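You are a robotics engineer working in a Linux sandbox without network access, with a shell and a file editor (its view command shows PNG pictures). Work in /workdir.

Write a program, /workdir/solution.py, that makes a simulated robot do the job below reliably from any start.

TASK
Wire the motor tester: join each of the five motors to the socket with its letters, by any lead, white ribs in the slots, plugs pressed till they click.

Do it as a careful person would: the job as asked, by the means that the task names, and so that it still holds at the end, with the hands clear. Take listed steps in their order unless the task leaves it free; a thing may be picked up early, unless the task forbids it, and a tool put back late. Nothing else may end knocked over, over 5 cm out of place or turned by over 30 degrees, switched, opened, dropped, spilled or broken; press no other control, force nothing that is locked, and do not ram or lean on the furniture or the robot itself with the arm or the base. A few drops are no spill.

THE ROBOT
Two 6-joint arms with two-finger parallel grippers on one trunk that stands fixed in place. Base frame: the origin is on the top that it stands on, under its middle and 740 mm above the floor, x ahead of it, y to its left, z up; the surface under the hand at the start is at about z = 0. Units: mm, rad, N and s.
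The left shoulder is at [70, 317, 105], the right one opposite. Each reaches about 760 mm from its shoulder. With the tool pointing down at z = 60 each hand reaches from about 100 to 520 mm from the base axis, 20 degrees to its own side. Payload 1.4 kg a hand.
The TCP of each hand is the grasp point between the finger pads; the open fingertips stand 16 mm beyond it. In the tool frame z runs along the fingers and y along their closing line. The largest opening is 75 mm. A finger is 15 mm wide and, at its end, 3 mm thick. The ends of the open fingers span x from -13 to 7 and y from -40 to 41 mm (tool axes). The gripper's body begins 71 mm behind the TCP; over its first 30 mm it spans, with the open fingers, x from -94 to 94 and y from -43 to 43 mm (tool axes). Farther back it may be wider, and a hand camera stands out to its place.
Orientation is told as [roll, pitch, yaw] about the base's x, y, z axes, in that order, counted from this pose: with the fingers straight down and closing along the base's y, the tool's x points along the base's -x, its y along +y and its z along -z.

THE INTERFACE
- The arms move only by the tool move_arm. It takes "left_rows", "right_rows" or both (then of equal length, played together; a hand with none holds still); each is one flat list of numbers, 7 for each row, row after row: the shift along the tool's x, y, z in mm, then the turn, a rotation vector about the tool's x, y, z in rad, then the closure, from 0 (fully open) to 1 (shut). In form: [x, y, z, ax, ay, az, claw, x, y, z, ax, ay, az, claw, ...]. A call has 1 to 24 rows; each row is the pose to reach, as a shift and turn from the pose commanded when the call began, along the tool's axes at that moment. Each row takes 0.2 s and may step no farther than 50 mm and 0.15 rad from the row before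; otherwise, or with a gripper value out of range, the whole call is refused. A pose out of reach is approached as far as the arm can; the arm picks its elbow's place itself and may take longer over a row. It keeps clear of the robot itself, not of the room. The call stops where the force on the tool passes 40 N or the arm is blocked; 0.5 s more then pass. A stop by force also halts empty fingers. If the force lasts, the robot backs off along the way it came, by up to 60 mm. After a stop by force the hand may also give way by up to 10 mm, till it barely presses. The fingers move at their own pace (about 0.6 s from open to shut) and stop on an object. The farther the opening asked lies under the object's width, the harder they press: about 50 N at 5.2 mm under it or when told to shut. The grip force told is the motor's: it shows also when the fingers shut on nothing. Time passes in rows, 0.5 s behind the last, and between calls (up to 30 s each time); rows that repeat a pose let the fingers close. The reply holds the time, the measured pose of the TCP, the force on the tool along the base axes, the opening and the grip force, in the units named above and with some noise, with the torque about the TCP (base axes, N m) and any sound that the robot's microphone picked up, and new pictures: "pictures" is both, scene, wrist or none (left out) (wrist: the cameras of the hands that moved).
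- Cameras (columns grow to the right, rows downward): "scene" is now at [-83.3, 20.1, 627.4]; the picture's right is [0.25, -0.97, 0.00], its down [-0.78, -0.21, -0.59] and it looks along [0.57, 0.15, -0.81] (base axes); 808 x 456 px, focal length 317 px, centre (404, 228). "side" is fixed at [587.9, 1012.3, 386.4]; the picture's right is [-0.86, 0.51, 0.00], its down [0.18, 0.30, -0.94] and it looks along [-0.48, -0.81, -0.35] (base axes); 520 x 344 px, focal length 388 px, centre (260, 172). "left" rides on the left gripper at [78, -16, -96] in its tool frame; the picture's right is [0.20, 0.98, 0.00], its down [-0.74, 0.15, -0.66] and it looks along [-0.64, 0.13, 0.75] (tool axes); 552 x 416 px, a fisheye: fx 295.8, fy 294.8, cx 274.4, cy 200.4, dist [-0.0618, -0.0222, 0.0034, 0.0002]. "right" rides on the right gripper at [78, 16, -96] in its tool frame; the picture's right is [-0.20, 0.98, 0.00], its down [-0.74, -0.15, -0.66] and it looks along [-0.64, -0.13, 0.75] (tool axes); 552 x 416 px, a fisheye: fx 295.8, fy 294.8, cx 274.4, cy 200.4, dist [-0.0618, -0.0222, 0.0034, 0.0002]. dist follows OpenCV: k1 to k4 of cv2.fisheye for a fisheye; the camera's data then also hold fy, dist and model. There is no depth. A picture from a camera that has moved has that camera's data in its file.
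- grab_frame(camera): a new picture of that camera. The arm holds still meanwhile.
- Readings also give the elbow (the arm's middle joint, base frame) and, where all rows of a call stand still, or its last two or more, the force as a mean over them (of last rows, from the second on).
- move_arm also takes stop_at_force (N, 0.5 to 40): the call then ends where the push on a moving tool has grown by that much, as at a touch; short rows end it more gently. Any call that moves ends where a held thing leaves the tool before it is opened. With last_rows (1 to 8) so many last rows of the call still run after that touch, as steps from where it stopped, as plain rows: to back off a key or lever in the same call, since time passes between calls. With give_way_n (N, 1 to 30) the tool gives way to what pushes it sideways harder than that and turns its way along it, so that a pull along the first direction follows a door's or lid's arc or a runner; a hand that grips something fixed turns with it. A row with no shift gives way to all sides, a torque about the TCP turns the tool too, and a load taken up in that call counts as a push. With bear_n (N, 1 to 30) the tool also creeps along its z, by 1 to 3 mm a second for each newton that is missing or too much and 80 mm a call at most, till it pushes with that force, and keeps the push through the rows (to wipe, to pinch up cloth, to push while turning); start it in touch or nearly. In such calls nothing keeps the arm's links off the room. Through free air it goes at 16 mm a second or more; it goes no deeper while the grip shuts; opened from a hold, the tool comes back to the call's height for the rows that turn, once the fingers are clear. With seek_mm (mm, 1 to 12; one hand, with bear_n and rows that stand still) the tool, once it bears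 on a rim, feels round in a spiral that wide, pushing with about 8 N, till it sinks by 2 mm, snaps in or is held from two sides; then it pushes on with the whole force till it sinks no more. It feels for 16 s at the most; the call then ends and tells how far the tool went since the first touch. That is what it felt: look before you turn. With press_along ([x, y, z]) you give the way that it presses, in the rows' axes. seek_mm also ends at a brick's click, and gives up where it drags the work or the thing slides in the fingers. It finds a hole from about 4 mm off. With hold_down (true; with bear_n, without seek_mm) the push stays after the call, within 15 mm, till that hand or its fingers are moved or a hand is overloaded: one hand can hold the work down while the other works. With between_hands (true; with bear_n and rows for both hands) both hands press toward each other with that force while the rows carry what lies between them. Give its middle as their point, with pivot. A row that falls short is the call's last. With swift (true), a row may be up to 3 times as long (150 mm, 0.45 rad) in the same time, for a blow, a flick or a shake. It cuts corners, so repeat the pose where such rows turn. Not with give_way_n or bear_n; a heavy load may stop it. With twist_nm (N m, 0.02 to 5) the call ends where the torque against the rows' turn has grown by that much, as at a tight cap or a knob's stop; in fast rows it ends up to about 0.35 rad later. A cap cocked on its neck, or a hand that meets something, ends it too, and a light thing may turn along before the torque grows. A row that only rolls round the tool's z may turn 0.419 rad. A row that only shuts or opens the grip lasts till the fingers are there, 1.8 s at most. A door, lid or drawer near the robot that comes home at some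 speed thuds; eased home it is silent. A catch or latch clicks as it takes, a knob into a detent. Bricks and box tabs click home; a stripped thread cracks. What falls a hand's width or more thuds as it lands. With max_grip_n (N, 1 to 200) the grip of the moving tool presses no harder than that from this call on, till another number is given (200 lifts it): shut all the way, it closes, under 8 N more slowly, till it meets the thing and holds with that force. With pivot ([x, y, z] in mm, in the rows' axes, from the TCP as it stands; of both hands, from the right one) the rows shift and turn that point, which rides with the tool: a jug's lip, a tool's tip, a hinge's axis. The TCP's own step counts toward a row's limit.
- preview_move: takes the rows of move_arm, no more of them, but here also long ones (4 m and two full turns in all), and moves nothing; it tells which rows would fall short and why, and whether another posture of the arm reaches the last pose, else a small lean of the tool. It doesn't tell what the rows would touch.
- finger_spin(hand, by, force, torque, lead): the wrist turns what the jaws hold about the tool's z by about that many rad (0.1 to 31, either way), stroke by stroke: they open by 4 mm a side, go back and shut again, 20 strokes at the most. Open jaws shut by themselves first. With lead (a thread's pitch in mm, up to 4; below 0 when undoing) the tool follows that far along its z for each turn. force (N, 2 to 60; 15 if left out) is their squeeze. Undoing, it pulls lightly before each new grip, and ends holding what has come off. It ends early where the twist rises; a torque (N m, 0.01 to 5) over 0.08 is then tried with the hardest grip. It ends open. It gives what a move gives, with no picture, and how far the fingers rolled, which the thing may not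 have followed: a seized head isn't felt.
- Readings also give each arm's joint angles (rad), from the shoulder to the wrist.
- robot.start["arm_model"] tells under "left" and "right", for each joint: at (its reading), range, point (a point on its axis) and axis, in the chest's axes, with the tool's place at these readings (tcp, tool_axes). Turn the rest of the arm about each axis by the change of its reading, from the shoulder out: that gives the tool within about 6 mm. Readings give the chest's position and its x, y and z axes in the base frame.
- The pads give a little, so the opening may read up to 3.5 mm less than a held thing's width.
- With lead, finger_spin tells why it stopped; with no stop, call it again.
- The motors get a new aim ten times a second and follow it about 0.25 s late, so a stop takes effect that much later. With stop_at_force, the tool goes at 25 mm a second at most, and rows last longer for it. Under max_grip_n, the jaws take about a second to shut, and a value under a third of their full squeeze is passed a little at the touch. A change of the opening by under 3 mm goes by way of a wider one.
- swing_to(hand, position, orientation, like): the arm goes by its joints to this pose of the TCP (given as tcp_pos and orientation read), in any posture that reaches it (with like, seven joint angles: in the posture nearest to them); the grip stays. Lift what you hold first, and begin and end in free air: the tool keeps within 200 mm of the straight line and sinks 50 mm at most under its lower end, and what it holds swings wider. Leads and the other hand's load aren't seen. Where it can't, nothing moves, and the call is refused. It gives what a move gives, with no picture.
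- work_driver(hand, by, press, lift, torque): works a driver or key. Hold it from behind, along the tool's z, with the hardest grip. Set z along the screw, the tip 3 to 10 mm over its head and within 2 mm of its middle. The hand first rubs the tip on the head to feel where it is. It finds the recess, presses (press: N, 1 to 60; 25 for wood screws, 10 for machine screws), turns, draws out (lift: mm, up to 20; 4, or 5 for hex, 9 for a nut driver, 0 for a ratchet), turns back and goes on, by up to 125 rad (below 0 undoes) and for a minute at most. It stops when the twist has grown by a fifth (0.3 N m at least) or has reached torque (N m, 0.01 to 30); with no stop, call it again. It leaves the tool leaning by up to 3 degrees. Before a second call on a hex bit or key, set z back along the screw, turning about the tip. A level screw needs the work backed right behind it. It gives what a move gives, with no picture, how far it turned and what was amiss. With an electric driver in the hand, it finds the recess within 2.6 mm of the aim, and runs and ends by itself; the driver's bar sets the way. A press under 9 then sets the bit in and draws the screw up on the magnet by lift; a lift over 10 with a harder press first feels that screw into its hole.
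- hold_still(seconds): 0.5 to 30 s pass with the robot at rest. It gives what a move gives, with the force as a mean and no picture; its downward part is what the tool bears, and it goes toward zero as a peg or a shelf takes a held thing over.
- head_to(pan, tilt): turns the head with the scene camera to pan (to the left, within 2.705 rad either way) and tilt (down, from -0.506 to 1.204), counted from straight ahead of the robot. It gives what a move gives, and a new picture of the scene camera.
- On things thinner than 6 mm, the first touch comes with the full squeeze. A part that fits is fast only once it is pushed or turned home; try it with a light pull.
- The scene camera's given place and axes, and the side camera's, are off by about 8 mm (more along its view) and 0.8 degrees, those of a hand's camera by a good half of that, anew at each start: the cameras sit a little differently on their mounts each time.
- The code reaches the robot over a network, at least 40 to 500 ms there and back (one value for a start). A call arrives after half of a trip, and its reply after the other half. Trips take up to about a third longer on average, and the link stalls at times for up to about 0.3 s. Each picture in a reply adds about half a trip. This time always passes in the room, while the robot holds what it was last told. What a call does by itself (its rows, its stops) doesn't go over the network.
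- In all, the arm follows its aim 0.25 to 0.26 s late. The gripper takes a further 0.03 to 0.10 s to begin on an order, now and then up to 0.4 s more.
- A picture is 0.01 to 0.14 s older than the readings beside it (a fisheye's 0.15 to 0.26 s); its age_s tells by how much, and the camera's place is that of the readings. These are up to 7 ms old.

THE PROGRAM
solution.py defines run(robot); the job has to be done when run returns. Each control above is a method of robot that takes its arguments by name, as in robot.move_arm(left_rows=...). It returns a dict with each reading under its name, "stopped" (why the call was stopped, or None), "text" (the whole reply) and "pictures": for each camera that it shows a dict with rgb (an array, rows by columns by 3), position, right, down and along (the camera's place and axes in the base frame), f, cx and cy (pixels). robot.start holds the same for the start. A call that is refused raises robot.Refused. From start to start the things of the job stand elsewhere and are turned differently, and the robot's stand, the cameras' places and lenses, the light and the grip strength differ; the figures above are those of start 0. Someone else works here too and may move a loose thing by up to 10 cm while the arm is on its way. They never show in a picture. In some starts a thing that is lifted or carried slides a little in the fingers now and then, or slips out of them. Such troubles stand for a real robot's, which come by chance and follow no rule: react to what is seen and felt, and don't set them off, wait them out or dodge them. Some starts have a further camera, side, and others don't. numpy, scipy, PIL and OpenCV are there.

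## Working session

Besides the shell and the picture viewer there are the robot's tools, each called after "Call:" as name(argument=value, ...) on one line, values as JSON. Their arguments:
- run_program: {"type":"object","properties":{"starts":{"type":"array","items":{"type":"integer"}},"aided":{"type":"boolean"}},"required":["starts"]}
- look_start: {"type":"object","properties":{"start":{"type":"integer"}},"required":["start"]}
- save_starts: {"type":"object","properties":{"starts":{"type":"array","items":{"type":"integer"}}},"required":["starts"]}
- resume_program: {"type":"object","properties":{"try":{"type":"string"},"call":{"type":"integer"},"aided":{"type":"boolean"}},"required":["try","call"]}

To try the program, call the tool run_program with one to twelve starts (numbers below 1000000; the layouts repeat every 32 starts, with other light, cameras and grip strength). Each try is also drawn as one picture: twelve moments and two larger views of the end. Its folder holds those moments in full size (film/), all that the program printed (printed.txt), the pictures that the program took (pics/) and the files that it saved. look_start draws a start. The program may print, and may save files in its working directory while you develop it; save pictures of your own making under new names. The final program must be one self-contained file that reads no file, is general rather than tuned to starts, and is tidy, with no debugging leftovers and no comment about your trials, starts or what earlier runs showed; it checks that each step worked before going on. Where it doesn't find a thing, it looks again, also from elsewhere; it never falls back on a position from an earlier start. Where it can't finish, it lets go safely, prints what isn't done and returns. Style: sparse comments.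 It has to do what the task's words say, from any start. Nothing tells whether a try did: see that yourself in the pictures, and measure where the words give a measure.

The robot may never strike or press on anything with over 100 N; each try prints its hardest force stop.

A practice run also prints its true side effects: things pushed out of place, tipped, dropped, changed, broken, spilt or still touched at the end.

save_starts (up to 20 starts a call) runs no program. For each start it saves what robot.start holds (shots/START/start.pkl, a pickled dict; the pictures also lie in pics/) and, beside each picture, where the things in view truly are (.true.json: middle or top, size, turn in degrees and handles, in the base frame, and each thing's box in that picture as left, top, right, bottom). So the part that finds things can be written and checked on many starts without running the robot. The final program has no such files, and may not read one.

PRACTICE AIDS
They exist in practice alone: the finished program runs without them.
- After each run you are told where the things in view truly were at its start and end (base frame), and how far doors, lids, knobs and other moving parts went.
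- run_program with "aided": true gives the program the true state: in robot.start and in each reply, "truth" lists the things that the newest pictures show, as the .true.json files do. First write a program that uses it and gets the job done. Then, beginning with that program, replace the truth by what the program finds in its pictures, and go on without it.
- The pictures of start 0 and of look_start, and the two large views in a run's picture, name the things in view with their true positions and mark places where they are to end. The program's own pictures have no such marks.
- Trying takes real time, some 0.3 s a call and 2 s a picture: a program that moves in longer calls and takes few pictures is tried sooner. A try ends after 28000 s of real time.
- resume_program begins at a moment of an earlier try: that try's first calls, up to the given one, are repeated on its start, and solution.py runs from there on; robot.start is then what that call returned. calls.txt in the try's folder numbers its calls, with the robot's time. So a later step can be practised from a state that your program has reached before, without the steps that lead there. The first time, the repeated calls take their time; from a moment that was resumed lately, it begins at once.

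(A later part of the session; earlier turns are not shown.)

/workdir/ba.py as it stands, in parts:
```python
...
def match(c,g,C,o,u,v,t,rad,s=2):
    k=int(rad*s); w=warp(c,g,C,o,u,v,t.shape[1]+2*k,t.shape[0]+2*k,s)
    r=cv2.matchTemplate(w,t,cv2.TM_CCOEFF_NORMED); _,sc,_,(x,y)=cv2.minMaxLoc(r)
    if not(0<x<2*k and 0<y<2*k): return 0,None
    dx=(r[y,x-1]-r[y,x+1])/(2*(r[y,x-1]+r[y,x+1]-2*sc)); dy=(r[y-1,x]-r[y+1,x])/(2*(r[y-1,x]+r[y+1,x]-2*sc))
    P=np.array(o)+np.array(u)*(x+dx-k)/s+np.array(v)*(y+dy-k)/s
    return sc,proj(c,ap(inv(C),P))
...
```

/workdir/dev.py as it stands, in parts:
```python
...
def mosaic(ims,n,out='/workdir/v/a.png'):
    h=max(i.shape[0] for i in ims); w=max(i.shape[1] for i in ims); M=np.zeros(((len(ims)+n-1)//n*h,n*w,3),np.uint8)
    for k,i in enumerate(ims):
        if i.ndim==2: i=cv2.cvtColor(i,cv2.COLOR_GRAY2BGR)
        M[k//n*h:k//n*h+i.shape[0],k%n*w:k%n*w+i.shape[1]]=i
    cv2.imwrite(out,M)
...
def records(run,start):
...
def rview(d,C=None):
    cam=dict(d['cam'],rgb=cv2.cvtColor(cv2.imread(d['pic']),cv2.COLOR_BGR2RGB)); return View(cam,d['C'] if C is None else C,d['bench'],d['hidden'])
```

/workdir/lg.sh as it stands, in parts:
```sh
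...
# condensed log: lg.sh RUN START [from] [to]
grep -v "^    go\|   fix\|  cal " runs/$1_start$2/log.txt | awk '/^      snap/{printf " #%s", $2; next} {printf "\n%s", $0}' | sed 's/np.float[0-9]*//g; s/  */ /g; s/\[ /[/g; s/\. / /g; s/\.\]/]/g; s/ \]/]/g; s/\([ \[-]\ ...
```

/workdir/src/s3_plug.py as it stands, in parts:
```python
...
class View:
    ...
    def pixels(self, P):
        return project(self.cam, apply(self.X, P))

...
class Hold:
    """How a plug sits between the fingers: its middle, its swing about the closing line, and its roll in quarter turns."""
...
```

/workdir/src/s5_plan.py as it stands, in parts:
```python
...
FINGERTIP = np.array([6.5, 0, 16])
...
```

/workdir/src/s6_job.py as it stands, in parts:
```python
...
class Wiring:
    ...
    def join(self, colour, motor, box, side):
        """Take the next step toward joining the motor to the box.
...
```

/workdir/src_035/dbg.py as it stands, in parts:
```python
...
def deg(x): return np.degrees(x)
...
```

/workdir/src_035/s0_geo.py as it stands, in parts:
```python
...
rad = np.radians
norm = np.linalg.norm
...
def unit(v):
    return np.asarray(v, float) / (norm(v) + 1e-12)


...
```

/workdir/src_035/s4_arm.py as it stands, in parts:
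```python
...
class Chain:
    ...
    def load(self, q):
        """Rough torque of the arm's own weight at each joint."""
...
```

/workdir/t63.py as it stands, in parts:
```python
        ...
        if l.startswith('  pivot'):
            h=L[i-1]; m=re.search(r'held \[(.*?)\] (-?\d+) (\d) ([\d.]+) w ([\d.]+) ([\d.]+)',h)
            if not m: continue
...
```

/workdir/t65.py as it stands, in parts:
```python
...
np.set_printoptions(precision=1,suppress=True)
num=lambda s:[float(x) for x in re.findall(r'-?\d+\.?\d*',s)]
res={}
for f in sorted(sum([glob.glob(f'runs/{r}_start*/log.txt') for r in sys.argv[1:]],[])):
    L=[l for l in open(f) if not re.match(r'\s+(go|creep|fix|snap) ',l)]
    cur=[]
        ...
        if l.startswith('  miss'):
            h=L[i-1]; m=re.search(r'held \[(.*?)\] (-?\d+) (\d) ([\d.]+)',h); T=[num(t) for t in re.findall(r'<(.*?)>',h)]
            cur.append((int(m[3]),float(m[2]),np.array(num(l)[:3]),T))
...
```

```bash
cd /workdir && grep -n "^==\|  plug \|snap [0-9]" runs/036_start10/log.txt | awk -F: '$1>0' | python3 -c "
import sys,re
on=False;last=None
for l in sys.stdin:
    l=l.split(':',1)[1]
    if l.startswith('=='):
        t=float(re.search(r' t ([\d.]+)',l)[1]); on=t>640
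        if on: print('== t',t)
    elif on and l.startswith('  plug'): last=re.sub(' +',' ',re.sub(r'np.float\d+','',l.strip()))
    elif on and last: print(re.sub(r'<\[5[456]\. 1[34].*?>','',last)[:170],l.strip()); last=None
"; cat full.py
```

```text
== t 652.4
plug [-27.4 252.9 10.9] nose [-0.9 0.5 0.1] rib [0.5 0.8 0.4] 0.84 [(0.5)] <[-27. 251. 10.] y-117 t90> <[ 55. 140. 69.] y-90 t2> snap 102
== t 889.3
plug [-31.2 233.9 8.7] nose [-0.7 -0.7 -0. ] rib [ 0.4 -0.4 -0.8] 0.86 [0.0] <[-32. 233. 9.] y131 t90> <[ 55. 140. 69.] y-90 t1> snap 141
plug [-31.2 233.4 8.6] nose [-0.8 -0.6 0. ] rib [ 0.3 -0.4 -0.8] 0.83 [0.0, 0.0] <[-32. 233. 9.] y131 t90> <[ 55. 140. 69.] y-90 t1> snap 142
plug [-30.9 232.3 7.9] nose [-0.8 -0.7 -0. ] rib [ 0.4 -0.4 -0.9] 0.82 [0.0, 0.0, 0.0] <[-32. 233. 9.] y131 t90> <[ 55. 140. 69.] y-90 t1> snap 143
== t 909.1
== t 958.6
plug [-32.1 255.6 8.1] nose [-0.8 -0.6 0.1] rib [-0.2 0.2 -1. ] 0.82 [0.0] <[-32. 256. 8.] y127 t90> <[ 55. 140. 69.] y-90 t1> snap 151
plug [-32.4 256.7 9.3] nose [-0.8 -0.5 0.1] rib [ 0.5 -0.8 0. ] 0.82 [0.0, 0.0] <[-32. 256. 8.] y127 t90> <[ 55. 140. 69.] y-90 t1> snap 152
plug [-32. 255.3 7.5] nose [-0.8 -0.6 -0. ] rib [ 0.3 -0.4 -0.9] 0.85 [0.0, 0.0, 0.0] <[-32. 256. 8.] y127 t90> <[ 55. 140. 69.] y-90 t1> snap 153
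== t 976.5
== t 1017.9
plug [-59.7 205.3 10.9] nose [-0.5 -0.9 0.1] rib [ 0.9 -0.4 0.2] 0.86 [0.0] <[-59. 205. 9.] y156 t90> <[ 55. 140. 69.] y-90 t1> snap 160
plug [-58.6 204.2 7.9] nose [-0.4 -0.9 -0. ] rib [ 0.4 -0.2 -0.9] 0.87 [0.0, 0.0] <[-59. 205. 9.] y156 t90> <[ 55. 140. 69.] y-90 t1> snap 161
plug [-58.2 204.1 7.3] nose [-0.4 -0.9 -0. ] rib [ 0.3 -0.1 -0.9] 0.86 [0.0, 0.0, 0.0] <[-59. 205. 9.] y156 t90> <[ 55. 140. 69.] y-90 t1> snap 162
== t 1041.7
== t 1084.9
plug [-71.5 239.3 8.6] nose [-0.7 -0.7 -0. ] rib [ 0.3 -0.3 -0.9] 0.86 [0.0] <[-72. 239. 8.] y132 t90> <[ 55. 140. 69.] y-90 t0> snap 169
plug [-72.4 238.7 9.1] nose [-0.8 -0.7 0.1] rib [ 0.7 -0.7 0.1] 0.85 [0.0, 0.0] <[-72. 239. 8.] y132 t90> <[ 55. 140. 69.] y-90 t0> snap 170
plug [-71.8 237.8 8. ] nose [-0.7 -0.7 -0. ] rib [-0.4 0.5 -0.7] 0.86 [0.0, 0.0, 0.0] <[-72. 239. 8.] y132 t90> <[ 55. 140. 69.] y-90 t0> snap 171
== t 1103.8
== t 1144.6
plug [ 37.8 312.5 9.2] nose [-1. -0. -0.2] rib [ 0.1 0.5 -0.9] 0.81 [0.0] <[ 39. 312. 8.] y85 t90> <[ 55. 140. 69.] y-90 t2> snap 178
plug [ 36.3 313. 11.1] nose [-1. 0.2 0.2] rib [-0.1 -1. 0.3] 0.81 [(-0.04), 0.0] <[ 39. 312. 8.] y85 t90> <[ 55. 140. 69.] y-90 t2> snap 179
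plug [ 38.6 312.1 7.7] nose [-1. 0.1 -0. ] rib [-0. -0.2 -1. ] 0.8 [0.0, 0.0, 0.0] <[ 39. 312. 8.] y85 t90> <[ 55. 140. 69.] y-90 t2> snap 180
== t 1161.3
== t 1201.6
plug [-61.7 253.3 7.7] nose [-0.8 -0.6 0. ] rib [ 0.6 -0.8 0. ] 0.86 [0.0] <[-62. 254. 8.] y125 t90> <[ 55. 140. 69.] y-90 t1> snap 187
plug [-61.3 253.6 8.4] nose [-0.8 -0.6 -0. ] rib [-0.4 0.5 -0.7] 0.87 [0.0, 0.0] <[-62. 254. 8.] y125 t90> <[ 55. 140. 69.] y-90 t1> snap 188
plug [-61.4 253.3 8.5] nose [-0.8 -0.6 -0. ] rib [-0.4 0.5 -0.8] 0.87 [0.0, 0.0, 0.0] <[-62. 254. 8.] y125 t90> <[ 55. 140. 69.] y-90 t1> snap 189
== t 1225.3
== t 1267.4
plug [-58.1 254.4 7.9] nose [-0.8 -0.6 -0. ] rib [ 0.2 -0.3 -0.9] 0.85 [0.0] <[-58. 254. 8.] y126 t90> <[ 55. 140. 69.] y-90 t2> snap 198
plug [-58.4 254.2 7.6] nose [-0.8 -0.6 0. ] rib [ 0.6 -0.8 0. ] 0.84 [0.0, 0.0] <[-58. 254. 8.] y126 t90> <[ 55. 140. 69.] y-90 t2> snap 199
plug [-58.5 254.2 8.5] nose [-0.8 -0.6 -0. ] rib [-0.4 0.6 -0.7] 0.86 [0.0, 0.0, 0.0] <[-58. 254. 8.] y126 t90> <[ 55. 140. 69.] y-90 t2> snap 200
== t 1285.5
== t 1328.8
plug [-63.4 248.1 8.1] nose [-0.8 -0.6 0. ] rib [ 0.2 -0.3 -0.9] 0.86 [0.0] <[-64. 248. 8.] y128 t90> <[ 55. 140. 69.] y-90 t1> snap 207
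plug [-63.8 247.6 7.8] nose [-0.8 -0.6 0.1] rib [ 0.6 -0.8 0.1] 0.85 [0.0, 0.0] <[-64. 248. 8.] y128 t90> <[ 55. 140. 69.] y-90 t1> snap 208
plug [-63.8 247.8 8.6] nose [-0.8 -0.6 -0. ] rib [-0.4 0.5 -0.7] 0.85 [0.0, 0.0, 0.0] <[-64. 248. 8.] y128 t90> <[ 55. 140. 69.] y-90 t1> snap 209
== t 1358.2
plug [-63.4 249.1 8.8] nose [-0.7 -0.7 -0.1] rib [ 0.3 -0.3 -0.9] 0.87 [0.0] <[-64. 248. 8.] y128 t90> <[ 55. 140. 69.] y-90 t1> snap 211
plug [-63.3 248.4 7.6] nose [-0.8 -0.6 0. ] rib [ 0.6 -0.8 0. ] 0.85 [0.0, 0.0] <[-64. 248. 8.] y128 t90> <[ 55. 140. 69.] y-90 t1> snap 212
plug [-63.8 247.6 7.7] nose [-0.8 -0.6 -0. ] rib [-0.4 0.5 -0.7] 0.87 [0.0, 0.0, 0.0] <[-64. 248. 8.] y128 t90> <[ 55. 140. 69.] y-90 t1> snap 213
== t 1379.0
== t 1421.1
plug [-22.8 236.9 11.7] nose [-0.7 -0.7 0.2] rib [-0.5 0.3 -0.8] 0.83 [0.0] <[-22. 235. 8.] y142 t90> <[ 55. 140. 69.] y-90 t2> snap 220
plug [-23. 235.6 9.6] nose [-0.6 -0.8 0.1] rib [ 0.8 -0.6 0.2] 0.82 [0.0, 0.0] <[-22. 235. 8.] y142 t90> <[ 55. 140. 69.] y-90 t2> snap 221
plug [-22.7 234.1 8.8] nose [-0.6 -0.8 -0. ] rib [-0.5 0.4 -0.8] 0.83 [0.0, 0.0, 0.0] <[-22. 235. 8.] y142 t90> <[ 55. 140. 69.] y-90 t2> snap 222
== t 1441.0
== t 1483.5
plug [-57.3 220.2 10.3] nose [-0.6 -0.8 0.1] rib [-0.5 0.3 -0.8] 0.83 [0.0] <[-57. 220. 8.] y146 t90> <[ 55. 140. 69.] y-90 t1> snap 229
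plug [-57.7 221.5 11.6] nose [-0.6 -0.8 0.2] rib [ 0.8 -0.6 0.2] 0.84 [0.0, 0.0] <[-57. 220. 8.] y146 t90> <[ 55. 140. 69.] y-90 t1> snap 230
from dev import *
# full.py RUN start:snap ... -> v/a.png (whole wrist pictures)
ims=[]
for a in sys.argv[2:]:
    s,n=a.split(':'); d=records(sys.argv[1],int(s))[int(n)]; im=cv2.imread(d['pic']); im=(255*(im/255.)**.75).astype(np.uint8); cv2.putText(im,a,(4,16),0,.6,(0,0,255),2); ims.append(im)
mosaic(ims,3 if len(ims)>4 else 2)
```

```bash
cd /workdir && cat > t70.py <<'E'
from dev import *
run,s=sys.argv[1],int(sys.argv[2]); R=records(run,s); ims=[]
for n in map(int,sys.argv[3:]):
    d=R[n]; v=rview(d); P=d['P']
    print(n,'eye dir',unit(v.C[:3,3]-P[:3,3]).round(2),round(norm(v.C[:3,3]-P[:3,3])))
    m=v.pixels(P[:3,3]).round().astype(int); r=50
    im=cv2.copyMakeBorder(np.ascontiguousarray(v.cam['rgb'][...,::-1]),r,r,r,r,0)[m[1]:m[1]+2*r,m[0]:m[0]+2*r]
    t=cv2.resize(im,None,fx=3.5,fy=3.5,interpolation=cv2.INTER_CUBIC); t=(255*(t/255.)**.75).astype(np.uint8); cv2.putText(t,str(n),(3,14),0,.5,(255,255,255),1); ims.append(t)
mosaic(ims,3)
E
python3 t70.py 036 10 141 142 143 151 152 153 178 179 180; sed -n 1,195p src/s3_plug.py
```

```text
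141 eye dir [-0.2  0.6  0.8] 207
142 eye dir [-0.6  0.1  0.8] 211
143 eye dir [0.5 0.3 0.8] 207
151 eye dir [-0.2  0.6  0.8] 209
152 eye dir [-0.6  0.1  0.8] 207
153 eye dir [ 0.2 -0.4  0.9] 190
178 eye dir [-0.2  0.5  0.8] 210
179 eye dir [-0.6  0.1  0.8] 207
180 eye dir [-0.1 -0.6  0.8] 212
# ---------------------------------------------------------------- plugs and fingers
PLUG = [block((-6.3, 6.3), (-8.05, 8.05), (-16, 6), 1.25), block((-4.1, 4.1), (-6.9, 6.9), (6, 16), 0.4),
        block((0, 5.7), (-1.6, 1.6), (6, 16))]
RELIEF = block((-3.2, 3.2), (-3.2, 3.2), (-26, -16), 1.75)
RIB = np.array([[6.35, y, z] for y in (-1.83, 1.83) for z in (-14.75, 5.2)])

def finger(width, side, sections=((16, -4.6, 2.76), (-2, -20.8, 5.9))):
    return np.array([[x, side * (width / 2 + y), z] for z, back, thick in sections for x in (6.55, back) for y in (0.1, thick)])

def finger_hulls(cam, X, width, sides=(-1, 1)):
    return [hull(cam, apply(X, finger(width, side, sections))) for side in sides
            for sections in (((16, -4.6, 2.76), (-2, -20.8, 5.9)), ((-2, -20.8, 5.9), (-55, -55, 26)))]

def fit_fingers(cam, rgb, X, width, bench):
    """Pose of the tool in the camera's frame from the outlines of the fingertips, and the share of them found."""
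    image = rgb.astype(np.float32)
    dark = np.clip((0.5 - image[..., 0] / bench[0]) / 0.15 + 0.5, 0, 1).astype(np.float32)
    def edge_points(X, side):
        P, N = outline(cam, X, [finger(width, side)], step=1.5)
        return P[P[:, 2] > -1.9], N[P[:, 2] > -1.9]
    shifts = np.stack(np.meshgrid(np.arange(-28, 29.0), np.arange(-28, 29.0)), -1).reshape(-1, 1, 2)
    tips, seen = np.array([[6.5, side * (width / 2 + 1), 14] for side in (-1, 1)]), []
    for side, tip in zip((-1, 1), tips):
        P, N = edge_points(X, side)
        U = project(cam, apply(X, P))
        score = (sample(dark, U - 1.5 * N + shifts) - sample(dark, U + 2 * N + shifts)).mean(1)
        seen.append(project(cam, apply(X, tip)) + shifts[score.argmax(), 0])
    place = lambda x: pose(rot(x[3:]), np.zeros(3)) @ X @ pose(p=x[:3])
    prior = lambda x: x * [0.05, 0.05, 0.05, 60, 60, 60]
    x = gauss_newton(lambda x: np.r_[(project(cam, apply(place(x), tips)) - seen).ravel(), prior(x) * 3], np.zeros(6), 0, 1)[0]
    for reach in (4, 2, 2):
        P, N = (np.concatenate(v) for v in zip(*[edge_points(place(x), side) for side in (-1, 1)]))
        U = project(cam, apply(place(x), P))
        at, strength = find_edges(image, dark, U, N, reach)
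        k = strength > 0.5
        E = (U + at[:, None] * N)[k]
        x, r, _ = gauss_newton(lambda x: np.r_[((project(cam, apply(place(x), P[k])) - E) * N[k]).sum(1), prior(x)], x, k.sum(), 0.5)
    return place(x), (np.abs(r[:-6]) < 0.6).sum() / len(P)


class View:
    """A picture with the pose of its camera and the outlines of what hides part of it."""

    def __init__(self, cam, C, bench, hidden=()):
        self.cam, self.C, self.X, self.bench, self.hidden = cam, C, inv(C), bench, hidden
        self.image, self.likes = cam['rgb'].astype(np.float32), {}

    def like(self, colour):
        if colour not in self.likes:
            self.likes[colour] = likeness(self.image, colour, self.bench).astype(np.float32)
        return self.likes[colour]

    def pixels(self, P):
        return project(self.cam, apply(self.X, P))

    def shows(self, p):
        """Whether the point is well within the picture and not behind a finger."""
        u = self.pixels(p)
        return norm(u - [self.cam['cx'], self.cam['cy']]) < 260 and 20 < u[1] < 290 and all(outside(h, u) > 10 for h in self.hidden)

    def patches(self, colour):
        """Where patches of this colour and of about a plug's size are, if they lie on something; the likeliest first."""
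        mask = cv2.morphologyEx(np.uint8(self.like(colour) > 0.5), cv2.MORPH_OPEN, np.ones((3, 3), np.uint8))
        mask = cv2.morphologyEx(mask, cv2.MORPH_CLOSE, np.ones((9, 9), np.uint8))
        _, _, stats, centres = cv2.connectedComponentsWithStats(mask)
        found = []
        for area, centre in zip(stats[1:, cv2.CC_STAT_AREA], centres[1:]):
            eye, d = self.C[:3, 3], self.C[:3, :3] @ ray(self.cam, centre)
            if area < 25 or d[2] > -0.3:
                continue
            line = eye + np.arange(60.0, 700, 2)[:, None] * d
            p = line[np.argmax(line[:, 2] < support(line) + 8)]
            size = area * (norm(p - eye) / self.cam['f']) ** 2
            if 80 < size < 1500:
                found.append((abs(np.log(size / 480)), p))
        return [p for _, p in sorted(found, key=lambda f: f[0])]

    def plug_edges(self, colour, P, reach):
        """Points on the outlines of the plug, its rib and its lead's root; their normals, their pixels, and whether they grow."""
        X, like, found = self.X @ P, self.like(colour), []
        facing = -X[:3, :3].T @ unit(X[:3, 3])
        marks = [([RIB], min(reach, 3))] * int(facing[0] > 0.3) + [([RELIEF], reach)] * int(facing[2] < -0.25)
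        body = hull(self.cam, apply(X, PLUG[0]))
        for parts, span in [(PLUG, reach)] + marks:
            points, N = outline(self.cam, X, parts, self.hidden, 2.0 if parts[0] is not RELIEF else 1.0)
            if len(points):
                U, whole = project(self.cam, apply(X, points)), parts is PLUG
                at, strength = find_edges(self.image, like if whole else 1 - like, U, N, span)
                keep = (strength > 0.35) & (whole | (outside(body, U + N) < 0))
                found.append(np.c_[points, N, U + at[:, None] * N, np.full(len(at), whole)][keep])
        return np.concatenate(found + [np.zeros((0, 8))])

    def plug_match(self, colour, P):
        """0..1: how well the picture shows a plug of this colour with the pose P."""
        X, S = self.X @ P, 3
        U = project(self.cam, apply(X, np.concatenate(PLUG + [RELIEF])))
        low, high = np.maximum(U.min(0) - 6, 0).astype(int), np.minimum(U.max(0) + 7, self.image.shape[1::-1]).astype(int)
        if (high - low).min() < 8:
            return 0.0

        def mask(outlines):
            m = np.zeros(((high - low) * S)[::-1], np.uint8)
            for U in outlines:
                cv2.fillConvexPoly(m, np.int32(((U - low + 0.5) * S - 0.5) * 16), 255, shift=4)
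            return cv2.resize(m, tuple(high - low), interpolation=cv2.INTER_AREA) / 255.0
        body, rib, relief = (mask(hull(self.cam, apply(X, V))[1] for V in parts) for parts in (PLUG, [RIB], [RELIEF]))
        rib *= -X[:3, 0] @ apply(X, RIB[0]) > 0
        if X[:3, 2] @ apply(X, [0, 0, -16]) > 0:
            body *= 1 - relief
        relief *= 1 - body
        shown = 1 - mask(h[1] for h in self.hidden)
        box = slice(low[1], high[1]), slice(low[0], high[0])
        like, want = self.like(colour)[box] * shown, body * (1 - rib) * shown
        near = cv2.dilate(np.uint8(body > 0.5), np.ones((9, 9), np.uint8))
        light = self.image[box].max(-1) / self.bench[0]
        cable = (light < 0.4) & (like < 0.5)
        weight = (near + 2 * cv2.dilate(rib, np.ones((3, 3)))) * np.minimum(np.clip(light / 0.08 - 1, 0.2, 1), 1 - 0.5 * cable)
        overlap = (np.minimum(like, want) * weight).sum() / ((np.maximum(like, want) * weight).sum() + 20)
        return overlap * (0.85 + 0.15 * (((light < 0.42) * relief * shown).sum() + 2) / ((relief * shown).sum() + 4))

    def rib_evidence(self, colour, P):
        """Above 0 if the white rib shows where the pose P has it, below 0 if it should and doesn't."""
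        X = self.X @ P
        facing = -X[:3, 0] @ unit(apply(X, [6.3, 0, -5]))
        U = project(self.cam, apply(X, [[[6.3, y, z] for z in np.linspace(-13, 3, 9)] for y in (0, -4.6, 4.6)]))
        shown = np.all([outside(h, U[0]) > 1 for h in self.hidden] + [np.ones(9, bool)], 0)
        if facing < 0.15 or shown.sum() < 4:
            return 0.0
        I = sample(self.image, U)[:, shown]
        pale = I.min(-1) / (I.max(-1) + 4)
        brighter = I[0].min(-1) > I[1:].min((0, 2)) + 4
        return min(1, (facing - 0.15) / 0.25) * (np.mean(np.clip((pale[0] - pale[1:].min(0)) / 0.25, 0, 1) * brighter) - 0.5)


def fit_plug(views, colour, place, x, prior, reaches=(6, 3, 2, 2)):
    """Fit x so that a plug with the pose place(x) lies on its edges in the views. Gives x and how well it matches.

    The first view counts as exact; the others may be off by a pixel or two.
    """
    n = len(x)
    x = np.r_[x, np.zeros(2 * len(views) - 1)]

    def poses(x):
        P = place(x[:n])
        return [P] + [shifted(P, v.C[:3, :2] @ d) for v, d in zip(views[1:], x[n + 1:].reshape(-1, 2))]
    for reach in reaches:
        edges = [v.plug_edges(colour, P, reach) for v, P in zip(views, poses(x))]
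        count = sum(len(e) for e in edges)
        if count < 10:
            return x[:n], 0.0

        def residual(x):
            gaps = [((v.pixels(apply(P, e[:, :3])) - e[:, 5:7]) * e[:, 3:5]).sum(1) + x[n] * e[:, 7]
                    for v, P, e in zip(views, poses(x), edges)]
            return np.concatenate(gaps + [prior(x[:n]), x[n:n + 1] * 3, x[n + 1:] * 1.5])
        x = gauss_newton(residual, x, count, 0.25 * reach, 2)[0]
    matches, ribs = zip(*[(v.plug_match(colour, P), v.rib_evidence(colour, P)) for v, P in zip(views, poses(x))])
    return x[:n], np.mean(matches) + 0.12 * np.mean(ribs) + 0.05 * max(0, *ribs)


SKIN = np.concatenate([V[:8] + t * (V[8:] - V[:8]) for V in PLUG[:2] for t in (0, 0.33, 0.67, 1)])


def height_over_support(P):
    points = apply(P, SKIN)
    return (points[:, 2] - support(points, 2)).min()


def slid(view, P, height):
    """The pose P moved along the line of sight to this height."""
    d = P[:3, 3] - view.C[:3, 3]
    return shifted(P, d * (height - P[2, 3]) / d[2])


def refit_plug(views, colour, P, stiffness=(0.02, 0.02, 0.02, 2, 2, 2), contact=0.6, reaches=(6, 3, 2, 2), afloat=0.0):
    """The best pose near P. Pictures tell distance poorly, so the plug is drawn toward what it would lie on."""
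    floor = support(apply(P, SKIN), 2) + afloat

    def prior(x):
        gap = (apply(P @ twist(x), SKIN)[:, 2] - floor).min()
        return np.r_[x * stiffness, contact * 8 * np.tanh(gap / 8) if gap > 0 else contact * gap]
    x, match = fit_plug(views, colour, lambda x: P @ twist(x), np.zeros(6), prior, reaches)
    P = P @ twist(x)
    return P, match - 0.4 * max(0, P[2, 2] - 0.25)


def rolled(P, angle):
    return P @ pose(rot([0, 0, angle]))


def guess_plug(view, colour, p):
    """A few poses, with different axes, that suit the patch at p."""
    guesses = [pose(rot([0, 0, yaw]) @ rot([0, dip, 0]) @ axes(UP, [1, 0, 0]) @ rot([0, 0, roll]), p)
               for yaw in rad(np.arange(0, 360, 20)) for dip in rad([0, 30, 60]) for roll in rad([0, 90])]
    guesses = [slid(view, P, P[2, 3] - np.clip(height_over_support(P), -14, 9)) for P in guesses]
```

View /workdir/v/a.png

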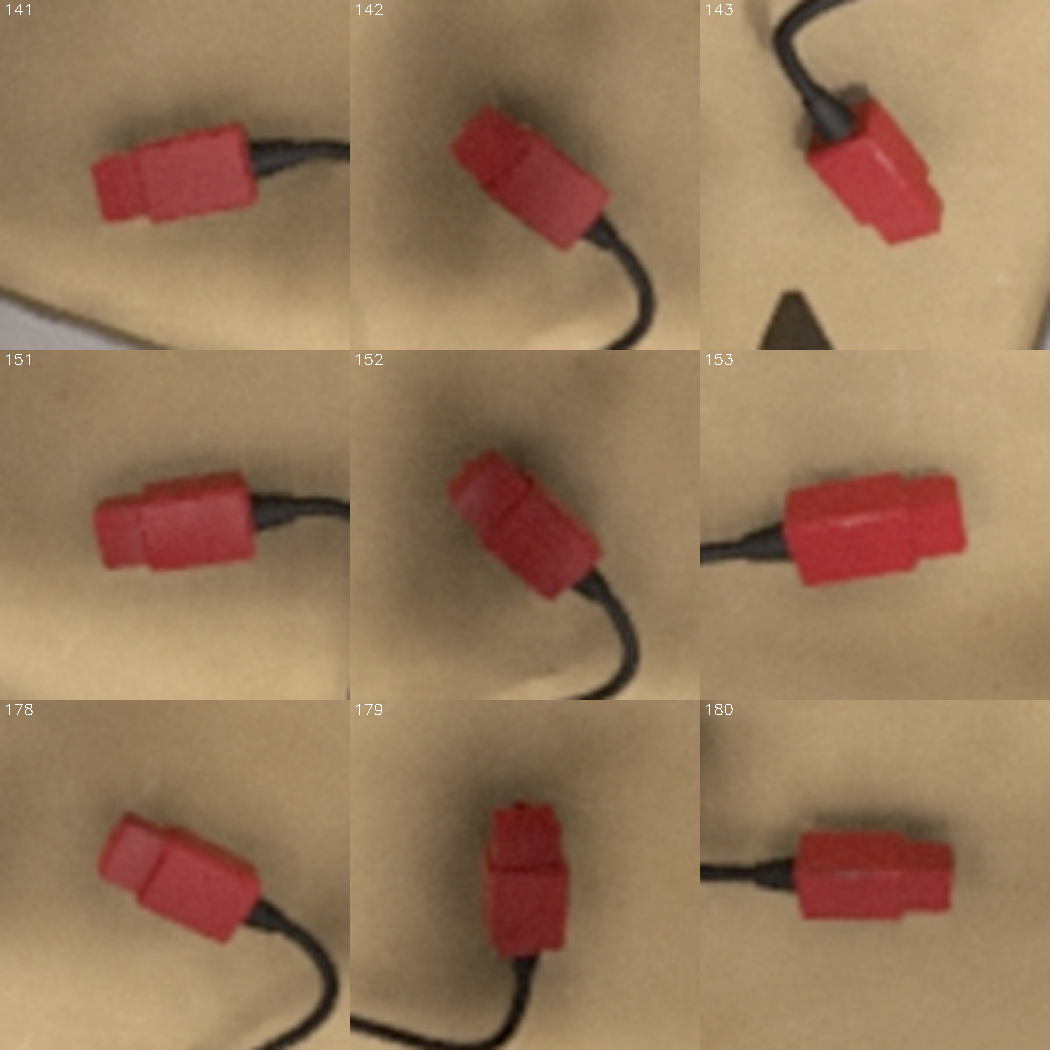

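```bash
cd /workdir && W=420 ./L 036 6 | sed -n '1,40p'; W=200 ./L 036 14 | tail -22
```

```text
### 6
b[] t19 c6 P2 G0.22 s80r0 s80<20 239 6 y-9 t90> H15,15s80 wt9> H-2,21s1 thr[-85 235] H-2,21s0 m l3.6 OK
b[m0] t87 c31 P1 G1.69 s80r1 s80<-6 262 9 y-124 t90>k10 H9,13s80r1 wt34> H-11,19s22r1 m m m l2.4 OK
b[m0 b1] t158 c57 P0 POP H0,19s2 m l3.3 OK
o[] t194 c71 P2 G0.03 s65r0 s65<66 -261 6 y153 t90> H12,18s65 wt10> H-2,20s2 thr[-85 -235] H-3,21s2 m m m l1.9 NO[4 -4 -2] H-5,25s3 H-5,25s4 mS mS mS l.3 NO[4 -3 -0] H-4,24s2 H-4,25s4 mS l1.6 NO[3 -5 -2] H-6,26s4 H-6,26s5 mS mS l1.7 NO[3 -4 -2] H-5,25s3 H-5,24s
o[m4] t364 c136 P3<37 -311 7 y176 t88> G5.35 s-85r0 unusable !! lies badly
o[m4] t384 c140 P0 POP H0,20s0 thr[-85 -255] H1,20s0 m m l3.7 OK
o[m4] t435 c158 P3<-99 -215 6 y115 t90> G5.61 s90r2 unusable !! lies badly
o[m4] t456 c162 P0 POP H-2,19s1 thr[-70 -285] H-3,19s-2 m l3.7 OK
o[m4] t500 c177 P3<66 -293 7 y-173 t87> G5.35 s-90r0 unusable !! lies badly
o[m4] t520 c181 P0 POP H0,20s1 thr[-120 -225] H1,20s3 m m l3.1 OK
o[m4] t570 c199 P3<-88 -233 6 y123 t90> G5.35 s-90r0 unusable !! lies badly
o[m4] t591 c203 P0 POP H-1,20s3 thr[-30 -280] H-1,19s1 m l3.8 OK
o[m4] t637 c220 P3 G0.89 s100r3 s95<-31 -260 9 y121 t90>k-10 H17,9s95r3 wt17> H-6,20s11r3 m l3.3 OK
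o[m4 b4] t716 c247 P0 POP H-2,20s0 m m m l3.5 OK
r[] t759 c263 P2 G0.46 s95r0 s95<-96 224 6 y-18 t90> H18,11s95 wt5> H-1,21s1 thr[-85 235] H-0,21s2 m m l3.6 OK
r[m0] t830 c288 P3 G0.66 s70r1 s70<-6 285 8 y-159 t90>k10 H13,15s70r1 wt25> H-8,21s15r1 m l3.6 OK
r[m0 b0] t916 c316 P0 POP H-3,20s-1 m m l3.5 OK
g[] t955 c332 P2<122 241 6 y-12 t90> G1.85 s90r0 short 4.713797057288811 stopped in row 2 (left hand): the force on the tool passed its limit at 40 N (the readings are from after the stop)!! stopped in row 2 (left hand): the force on the tool passed its limit at 40 N (the readings are from after the stop)
g[] t975 c339 P2<165 232 6 y-12 t90> G1.77 s100r0 !! MOVED
g[] t993 c343 P2 G1.67 s100r0 s100<165 232 6 y-12 t90>k10 H19,9s100 wt5> H-0,20s2 thr[-85 235] H-0,21s1 m m l2.3 OK
g[m0] t1065 c368 P2 G1.13 s85r1 s85<0 275 8 y-147 t90>k10 H15,11s85r1 wt20> H-6,21s7r1 m m m l3.5 OK
y[] t1157 c401 P2 G0.4 s90r0 s90<-127 -235 6 y-165 t90> H16,12s90 wt10> H-5,20s8 thr[-85 -235] H-6,22s8 m m m l.6 NO[-1 -0 -1] H-6,22s10 H-5,21s9 mS mS mS l1.7 NO[2 -2 -2] H-6,22s9 H-5,21s7 mS mS mS mS l3.2 OK
y[m4] t1276 c446 P2 G1.05 s80r3 s70<-24 -253 8 y-45 t90>k-10 H13,12s70r3 wt32> H-9,21s19r3 m l3.8 OK
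== None [] t 1364.5 call 477
== None [] t 1374.0 call 480 END seated 10 t 1378.2
y[] t230 c90 P2 G0.46 s95r0 s95<-81 -273 6 y180 t90> H16,9s95 wt12> H-2,21s0 thr[-65 -235] H-1,21s5 m l3.8 OK
y[m4] t294 c112 P2 G0.96 s80r3 s80<11 -283 8 y44 t86>k-10 H14,10s80r3 wt26> H-7,20s11r3 m l3.8 OK
y[m4 b4] t371 c137 P0 POP H-3,17s0 m l3.1 OK
g[] t403 c152 P8 G5.14 s75r2 unusable s70<92 198 6 y-119 t90> H12,12s70r2 !! is held the wrong way lay [70.3 232 17.1] [.6 -.7 .3]
g[] t470 c172 P4 G5.13 s65r2 unusable s65<81 218 6 y-153 t90> H13,18s65r2 !! is held the wrong way lay [66.5 293.3 18.4] [.7 -.6 .4]
g[] t519 c189 P3 G5.02 s65r2 unusable s65<71 274 6 y-173 t90> H12,18s65r2 !! is held the wrong way lay [5.1 289.6 19.3] [.8 -.5 .4]
g[] t568 c206 P4 G5.87 s85r2 unusable s80<20 279 6 y-136 t89> H15,15s80r2 !! is held the wrong way lay [7.7 232.2 19.2] [.7 -.6 .2]
g[] t615 c223 P6 G5.29 s85r2 unusable s95<25 214 7 y-142 t92> H14,10s95r2 !! is held the wrong way lay [70.9 230.1 17.6] [.7 -.7 -.1]
g[] t682 c242 P4 G5.07 s70r2 unusable s70<80 219 6 y-128 t90> H14,15s70r2 !! is held the wrong way lay [66 290.9 17.1] [.7 -.6 .3]
g[] t730 c257 P4 G5.21 s80r2 unusable s80<79 278 6 y-131 t90> H14,14s80r2 !! is held the wrong way lay [6.1 289.1 18.4] [.8 -.5 .2]
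g[] t780 c275 P4 G5.21 s80r2 unusable s80<20 270 6 y-150 t90> H13,14s80r2 !! is held the wrong way lay [9.1 231 18.7] [.7 -.6 .2]
g[] t831 c292 P3 G5.14 s-75r0 unusable s-75<16 217 6 y-162 t90> H-14,13s-76 !! is held the wrong way lay [-48.7 234 17.6] [-.5 .8 -.3]
g[] t878 c307 P8 G5.43 s90r2 unusable s90<-116 233 6 y-173 t90> H16,10s90r2 !! is held the wrong way lay [-115.8 244.3 17] [1 -.2 -0]
g[] t942 c326 P8 G5.0 s-65r0 unusable s-65<-100 239 8 y-103 t82> H-15,13s-64 !! is held the wrong way lay [-136.9 308.9 17.8] [-.8 .4 -.4]
g[] t1001 c342 P8 G5.0 s-65r0 unusable s-65<-94 232 8 y-106 t82> H-14,14s-65 !! is held the wrong way lay [-136.5 308.6 17.8] [-.8 .4 -.4]
g[] t1056 c357 P8 short 6.6012124110918045 None [-119.3 195.1 80] G5.07 s-70r0 unusable s-70<-97 228 8 y-106 t82> H-16,13s-71 !! is held the wrong way lay [-137.3 308.6 17.8] [-.8 .4 -.3]
g[] t1114 c373 P8 short 7.155027623466179 None [-117.7 193.6 79.6] G5.07 s-70r0 unusable s-70<-96 228 8 y-107 t82> H-14,12s-70 !! is held the wrong way lay [-135.8 307.8 17.8] [-.8 .4 -.3]
r[] t1172 c389 P2 G0.94 s85r0 s85<-167 220 6 y-20 t90> H14,16s85 wt13> H-3,20s2 thr[-85 235] H-3,21s2 m l3.6 OK
r[m0] t1235 c414 P3 G1.26 s100r1 s90<-42 249 8 y-135 t90>k10 H13,11s90r1 wt25> H-10,20s14r1 wt43> H-13,19s6r1 m m m l3.1 OK
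o[] t1353 c459 P2 G0.57 s90r0 s90<118 -213 6 y-156 t90>k-10 H16,12s90 wt16> H-5,21s15 thr[-45 -235] H-7,24s15 m m m m l2.9 OK
o[m4] t1427 c485 P3 G0.66 s70r3 s70<21 -270 8 y-16 t90>k-10 H16,14s70r3 wt22> H-8,24s24r3 m m l3.9 OK
== None [] t 1532.2 call 524 END seated 8 t 1535.6
```

```bash
cd /workdir && awk '/^== .* t 955/{p=1} /^== .* t 993/{p=0} p' runs/036_start6/log.txt | grep -v "snap\|  fix" | sed 's/np.float[0-9]*//g; s/  */ /g' | cut -c1-230; sed -n 334,343p runs/036_start6/calls.txt | cut -c1-200
```

```text
== ('green', ('motor', 0), ('box', 2), 1) [] t 955.3 call 332
 go q [-560. 772. 933. 1360. 1567. -521.] way [-11. 272. 23. -54. -16. -6.] lag [-3.4 15.3 -2. 1.8 -4.4 -2.6] err [ 0.4 -0.5 1.5] 
 plug [164.7 232.5 5.9] nose [-0.2 -1. 0. ] rib [ 0. -0. 1.] 0.92 [(0.5)] <[122. 241. 6.] y-12 t90> <[165. 232. 6.] y-12 t90>
 plug [121.3 241.5 6.5] nose [-0.2 -1. -0.1] rib [ 0. -0.1 1. ] 0.89 [(0.5)] <[122. 241. 6.] y-12 t90> <[165. 232. 6.] y-12 t90>
 grasp 1.85 90 0 True
 go q [-700. 944. 733. 1443. 1606. 728.] way [ 1. 144. -116. 53. 3. 1.] lag [ -3.1 24.4 -37.5 27.3 6.3 4. ] err [ 0.5 -1.3 -2. ] 
 near [121.3 242.2 6.4] [-0.2 -1. 0. ] [0. 0. 1.] 0.91 gap -0.3 <[122. 241. 6.] y-12 t90> <[165. 232. 6.] y-12 t90>
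 go q [-723. 1070. 595. 1513. 1546. 689.] way [-27. 97. -80. 36. -66. -46.] lag [ -7.8 -4.8 20.4 -6.6 -9.7 -10. ] err [2.2 0.1 0.6] 
 near [120.9 242.1 5.8] [-0.2 -1. 0. ] [0. 0. 1.] 0.93 gap -0.9 <[122. 241. 6.] y-12 t90> <[165. 232. 6.] y-12 t90>
 short 4.713797057288811 stopped in row 2 (left hand): the force on the tool passed its limit at 40 N (the readings are from after the stop); the commanded pose is now the measured one [125.3 258.4 17.3]
 !! stopped in row 2 (left hand): the force on the tool passed its limit at 40 N (the readings are from after the stop); the commanded pose is now the measured one
 go q [-731. 765. 908. 1347. 1524. 668.] way [ -4. -340. 432. -253. -10. -5.] lag [ -6.8 -26.8 25.8 -12.6 -7.3 -4.8] err [1.2 1.4 0.2] 
== ('green', ('motor', 0), ('box', 2), 1) [] t 975.4 call 339
 go q [ -632. 736. 1017. 1406. 1562. -1108.] way [-16. 264. 35. -40. -28. -10.] lag [ -5.2 3.9 14.4 -11.4 -4.7 -8.7] err [-2.1 -1.3 -2.3] 
 plug [121.7 242.4 6.4] nose [-0.2 -1. -0. ] rib [ 0. -0. 1.] 0.94 [(0.5)] <[122. 241. 6.] y-12 t90> <[165. 232. 6.] y-12 t90>
 plug [164.9 233.1 6.2] nose [-0.2 -1. -0. ] rib [ 0. -0. 1.] 0.91 [(0.5)] <[122. 241. 6.] y-12 t90> <[165. 232. 6.] y-12 t90>
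 grasp 1.77 100 0 True
 go q [-598. 992. 598. 1406. 1690. 622.] way [ -1. 162. -161. 80. 0. 0.] lag [ 2. 24.9 -18.5 8.9 2.8 3.9] err [-1.8 1.8 6.1] 
 near [165.1 230.4 8.1] [-0.2 -1. 0.1] [0. 0.1 1. ] 0.93 gap -0.2 <[122. 241. 6.] y-12 t90> <[165. 232. 6.] y-12 t90>
 !! the plug has moved to where it cannot be taken this way
334 966.2 s move_arm
335 968.4 s move_arm
336 970.1 s move_arm
337 971.2 s swing_to
338 972.9 s move_arm
339 975.4 s move_arm
340 981.4 s move_arm
341 982.9 s move_arm
342 990.9 s move_arm
343 993.0 s move_arm
```

```bash
cd /workdir && cat > t71.py <<'E'
from dev import *
import re
num=lambda s:[float(x) for x in re.findall(r'-?\d+\.?\d*',s)]
rows=[]
for f in sorted(sum([glob.glob(f'runs/{r}_start*/log.txt') for r in sys.argv[1:]],[])):
    L=[l for l in open(f) if not re.match(r'\s+(go|creep|fix|snap) ',l)]
    for i,l in enumerate(L):
        if l.startswith('  pivot'):
            m=re.search(r'held \[(.*?)\] (-?\d+) (\d) ([\d.]+) w ([\d.]+) ([\d.]+)',L[i-1])
            g=re.search(r'goal (-?\d+) \[(.*?)\] expect \[(.*?)\] (-?\d+)',l)
            if not m or not g: continue
            r=int(m[3]); e=Hold(num(g[3]),rad(int(g[4])),r); x,_,z=e.tip-FINGERTIP; lean=deg(np.arctan2(-x,z))
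            out=f"{f[5:17].split('/')[0][1:].replace('_start','.'):6s} r{r} s{m[2]:>3} rng{num(g[2])[0]:.0f}..{num(g[2])[1]:.0f} goal {g[4]} lean {lean:.0f}"; seen=[]
            for k in L[i+1:i+40]:
                if k.startswith('==') or k.startswith('  pivot'): break
                if k.startswith('  wall'):
                    T=[(num(a),float(t)) for a,t in re.findall(r'<\[(.*?)\] y-?\d+ t(\d+)>',k)]; T=[t for t in T if abs(abs(t[0][1])-172)<12]
                    n=num(k); 
                    if T: out+=f" wt {T[0][1]:.0f} rot {n[5]:.0f} true {T[0][1]-lean:.0f}"
                if k.startswith('  held'):
                    m2=re.search(r'held \[(.*?)\] (-?\d+) (\d)',k); seen.append(m2[2])
                if k.startswith('  pressed'): out+=' '+','.join(seen[:5])+' '+k.split()[1]; break
            rows.append((r%2,out))
for r in sorted(rows):
    if r[0]: print(r[1])
print('even')
for r in sorted(rows)[:12]: print(r[1])
E
python3 t71.py 035 036
```

```text
35.0   r1 s 85 rng-24..24 goal 2 lean 16 wt 18 rot 0 true 2 6,6,6,5,6 True
35.10  r1 s 70 rng-24..24 goal 2 lean 10 wt 25 rot 0 true 15 15,15,15,17,17 False
35.15  r1 s100 rng-24..20 goal 2 lean 14 wt 32 rot 0 true 18 5,6,6,5 False
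35.2   r1 s 17 rng-24..12 goal 2 lean 35 wt 53 rot -0 true 18 15,14,14,15,15 True
35.2   r1 s100 rng-24..12 goal 2 lean 23 wt 46 rot 0 true 23
35.2   r3 s 75 rng-16..24 goal 4 lean 3 wt 25 rot 0 true 22 18,18,20,19 True
35.22  r1 s 65 rng-24..24 goal 2 lean 3 wt 22 rot -0 true 19 19,18,16,19,20 True
35.22  r3 s 70 rng-24..24 goal 2 lean 16 wt 43 rot 0 true 27 2,3,10,8 False
35.28  r1 s 85 rng-24..24 goal 2 lean 17 wt 26 rot 0 true 9 14,14,15,14 False
35.28  r3 s 70 rng-20..24 goal 4 lean 12 wt 23 rot 0 true 11 19,17,15,13,14 True
35.3   r1 s 75 rng-24..24 goal 2 lean 12 wt 13 rot 0 true 1 7,7,8,8 True
35.3   r3 s 95 rng-24..24 goal 2 lean 15 wt 25 rot 0 true 10 16,15,18,16 True
35.30  r3 s100 rng-24..16 goal 2 lean 11 wt 35 rot -2 true 24 20,21,22,26 False
35.5   r1 s 70 rng-24..24 goal 2 lean 13 wt 27 rot 0 true 14 5,17,19,20 True
35.5   r3 s 70 rng-24..24 goal 2 lean 7 wt 23 rot 0 true 16 15,15,15,15 True
35.6   r1 s 70 rng-24..24 goal 2 lean 15 wt 25 rot -0 true 10 14,14,14,18,16 True
36.10  r1 s 24 rng-24..12 goal 2 lean 43 wt 85 rot -0 true 42
36.10  r1 s 33 rng-24..12 goal 2 lean 29 wt 80 rot 0 true 51
36.10  r1 s 75 rng-24..24 goal 2 lean 12 wt 19 rot -0 true 7 7,4,4,2,6 True
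36.10  r1 s 75 rng-24..24 goal 2 lean 12 wt 25 rot 0 true 13 15,16,17,14 True
36.10  r1 s 95 rng-24..12 goal 2 lean 10 wt 32 rot -2 true 22 17,19,19,21,23 False
36.10  r3 s 70 rng-24..24 goal 4 lean 11 wt 22 rot 0 true 11 15,16,15,17,16 True
36.14  r1 s 14 rng-24..8 goal 2 lean 33 wt 43 rot 0 true 10 6,7,6,7,7 True
36.14  r1 s 90 rng-24..8 goal 2 lean 20 wt 25 rot -0 true 5
36.14  r3 s 70 rng-24..24 goal 2 lean 5 wt 22 rot 1 true 17 24,27,30,25,24 True
36.14  r3 s 80 rng-24..24 goal 2 lean 15 wt 26 rot -0 true 11 11,11,10,12 True
36.2   r1 s 75 rng-24..-4 goal -10 lean 27 wt 21 rot -0 true -6 -8,-7,-6,-6,-7 True
36.2   r1 s 90 rng-24..24 goal 2 lean 23 wt 21 rot 0 true -2 -3,-4,-3,-2 True
36.2   r3 s 80 rng-20..24 goal 6 lean 5 wt 16 rot 0 true 11 9,8,8,11 True
36.2   r3 s100 rng-16..24 goal 8 lean 2 wt 19 rot 0 true 17 12,17,19,18 True
36.6   r1 s 70 rng-24..24 goal 2 lean 13 wt 25 rot 0 true 12 15,15,13,12 True
36.6   r1 s 80 rng-24..24 goal 6 lean 21 wt 34 rot 0 true 13 22,22,22,24,23 True
36.6   r1 s 85 rng-24..24 goal 2 lean 14 wt 20 rot -0 true 6 7,7,8,10,4 True
36.6   r3 s 70 rng-24..24 goal 2 lean 14 wt 32 rot 0 true 18 19,21,19,21 True
36.6   r3 s 95 rng-24..24 goal 2 lean 10 wt 17 rot 0 true 7 11,9,10,11 True
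even
35.0   r0 s 85 rng0..24 goal 6 lean -2 wt 13 rot 0 true 15 22,22,23,25 True
35.0   r0 s100 rng-4..24 goal 2 lean 7 wt 8 rot -0 true 1 5,5,5,4,4 True
35.10  r0 s 65 rng-8..24 goal 2 lean 8 wt 12 rot -0 true 4 5,3,4,4 True
35.10  r0 s 95 rng0..24 goal 6 lean 7 wt 13 rot 0 true 6 10,8,9,10,11 True
35.14  r0 s 80 rng-12..24 goal 2 lean 9 wt 11 rot 0 true 2 2,5,5,6 True
35.14  r0 s 85 rng-24..-4 goal -10 lean 26 wt 10 rot -0 true -16 -7,-8,-7,-8,-7 True
35.14  r0 s 95 rng-8..24 goal 2 lean 10 wt 18 rot 0 true 8 16,19,20,20,21 True
35.15  r0 s 90 rng-12..24 goal 2 lean 10 wt 16 rot 0 true 6 15,15,15,15 True
35.2   r0 s 95 rng-8..24 goal 2 lean 7 wt 10 rot 0 true 3 10,9,9,9 True
35.2   r0 s 95 rng4..24 goal 10 lean -11 wt 12 rot 0 true 23 17,19,19,21,24 True
35.22  r0 s 75 rng-8..24 goal 2 lean 12 wt 10 rot -0 true -2 5,3,4,4,4 True
35.22  r0 s 95 rng-4..24 goal 2 lean 9 wt 15 rot -0 true 6 8,5,7,8,8 True
```

```bash
cd /workdir && cat > t72.py <<'E'
import json,glob,sys,re,os
run,s,col=sys.argv[1:4]; last=None
for f in sorted(glob.glob(f'runs/{run}_start{s}/pics/*.true.json')):
    T=[(t['centre'],t.get('tilt')) for t in json.load(open(f))['things'] if t['name']==col+' lead plug' and t['centre'][2]>55]
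    k=[(round(c[1]),round(c[2]),t) for c,t in T]
    if k and k!=last: print(os.path.basename(f)[:8],k,end='; '); last=k
E
ls runs/036_start10/pics | head -5; python3 t72.py 036 10 green; echo; awk '/^== .* t 549/{p=1} /^== .* t 652/{p=0} p' runs/036_start10/log.txt | grep -v "snap [0-9]\|  fix\| go q\|creep" | sed 's/np.float[0-9]*//g; s/  */ /g' | cut -c1-200 | head -24
```

```text
000_left.json
000_left.png
000_right.json
000_right.png
000_scene.json

== ('green', ('motor', 1), ('box', 0), 1) [('motor', 0), ('box', 0)] t 549.4 call 200
 rise ('motor', 0) [-0.1 0.7 2.6] 0.91 <[-55. 101. 49.] y-89 t2> <[ 56. 140. 70.] y-89 t3>
 HEARD pop call 205
 held [-1.9 0.8 19.2] 1 0 0.95 w 15.1 34.4 <[-55. 100. 49.] y-89 t2> <[ 56. 140. 108.] y-89 t2> T[-1. 1. 19.]
 held [-1.8 0.4 19.1] 2 0 0.95 w 15.1 34.1 <[-55. 100. 49.] y-89 t2> <[53. 68. 93.] y-90 t4> T[-1. -0. 18.]
 held [-2.3 0.4 19.9] 3 0 0.95 w 15.1 34.4 <[-55. 100. 49.] y-89 t2> <[53. 77. 79.] y-90 t3> T[-0. -0. 17.]
 felt -1.0 lag [-0.5 -1.1 4.5] nose [-1.6 -0.9 -0.6] mid [-1.3 7.1 15.4] <[-55. 100. 49.] y-89 t2> <[53. 77. 79.] y-90 t3>
 held [-1.1 0.7 18.2] 1 0 0.94 w 15.1 34.7 <[-55. 100. 49.] y-89 t1> <[55. 68. 81.] y-89 t3> T[-1. 0. 17.]
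 miss [ 0.1 -1. 1.6] None
 light 4.0 [2.3, -0.2, 6.1]
 HEARD snap call 211
 pressed True [ 1. 0.8 -10.9] [2.2, -0.2, 18.8] <[-55. 100. 49.] y-89 t1> <[56. 70. 69.] y-90 t4>
 rise ('motor', 1) [ 0.2 -0.4 0.9] 0.87 <[-55. 100. 49.] y-89 t1> <[56. 70. 70.] y-90 t3>
== ('red', ('motor', 0), ('box', 2), 1) [] t 582.4 call 214
 plug [-190.5 176.6 5.3] nose [ 0.2 -1. -0. ] rib [-0. -0.1 1. ] 0.85 [(0.5)] <[-191. 176. 6.] y11 t90> <[-148. 184. 6.] y11 t90>
 plug [-146.3 185.3 4.9] nose [ 0.2 -1. -0. ] rib [-0.1 -0.1 1. ] 0.82 [(0.5)] <[-191. 176. 6.] y11 t90> <[-148. 184. 6.] y11 t90>
 grasp 0.96 85 0 True
 near [-147.3 184.3 6.2] [ 0.2 -1. -0. ] [-0. -0. 1.] 0.85 gap -0.5 <[-191. 176. 6.] y11 t90> <[-148. 184. 6.] y11 t90>
 near [-147.6 184.4 5.9] [ 0.2 -1. 0. ] [0. 0. 1.] 0.87 gap -0.5 <[-191. 176. 6.] y11 t90> <[-148. 184. 6.] y11 t90>
 down [-0.2 -0.4 0.2] [16. 0. 12.2] 85 axis [ 0. -0.1 -1. ] [-3.4, -0.1, 4.3] <[-191. 176. 6.] y11 t90> <[-148. 184. 6.] y11 t90>
 skew 0
 held [15.6 0.5 13. ] 85 0 0.9 w 15.4 5.8 <[-191. 176. 6.] y11 t90> <[-146. 184. 42.] y12 t90> T[15. 1. 12.]
 pivot 0 [ 63. 189.7 34.3] [ 0. -1. 0.] goal 2 [-8. 24.] expect [-3. 0.5 20. ] 2
 first 5 [-1.4 -0.6 -3.7] <[-48. 253. 8.] y-69 t75> <[ 62. 169. 34.] y0 t9> T[ 2. -1. 26.]
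```

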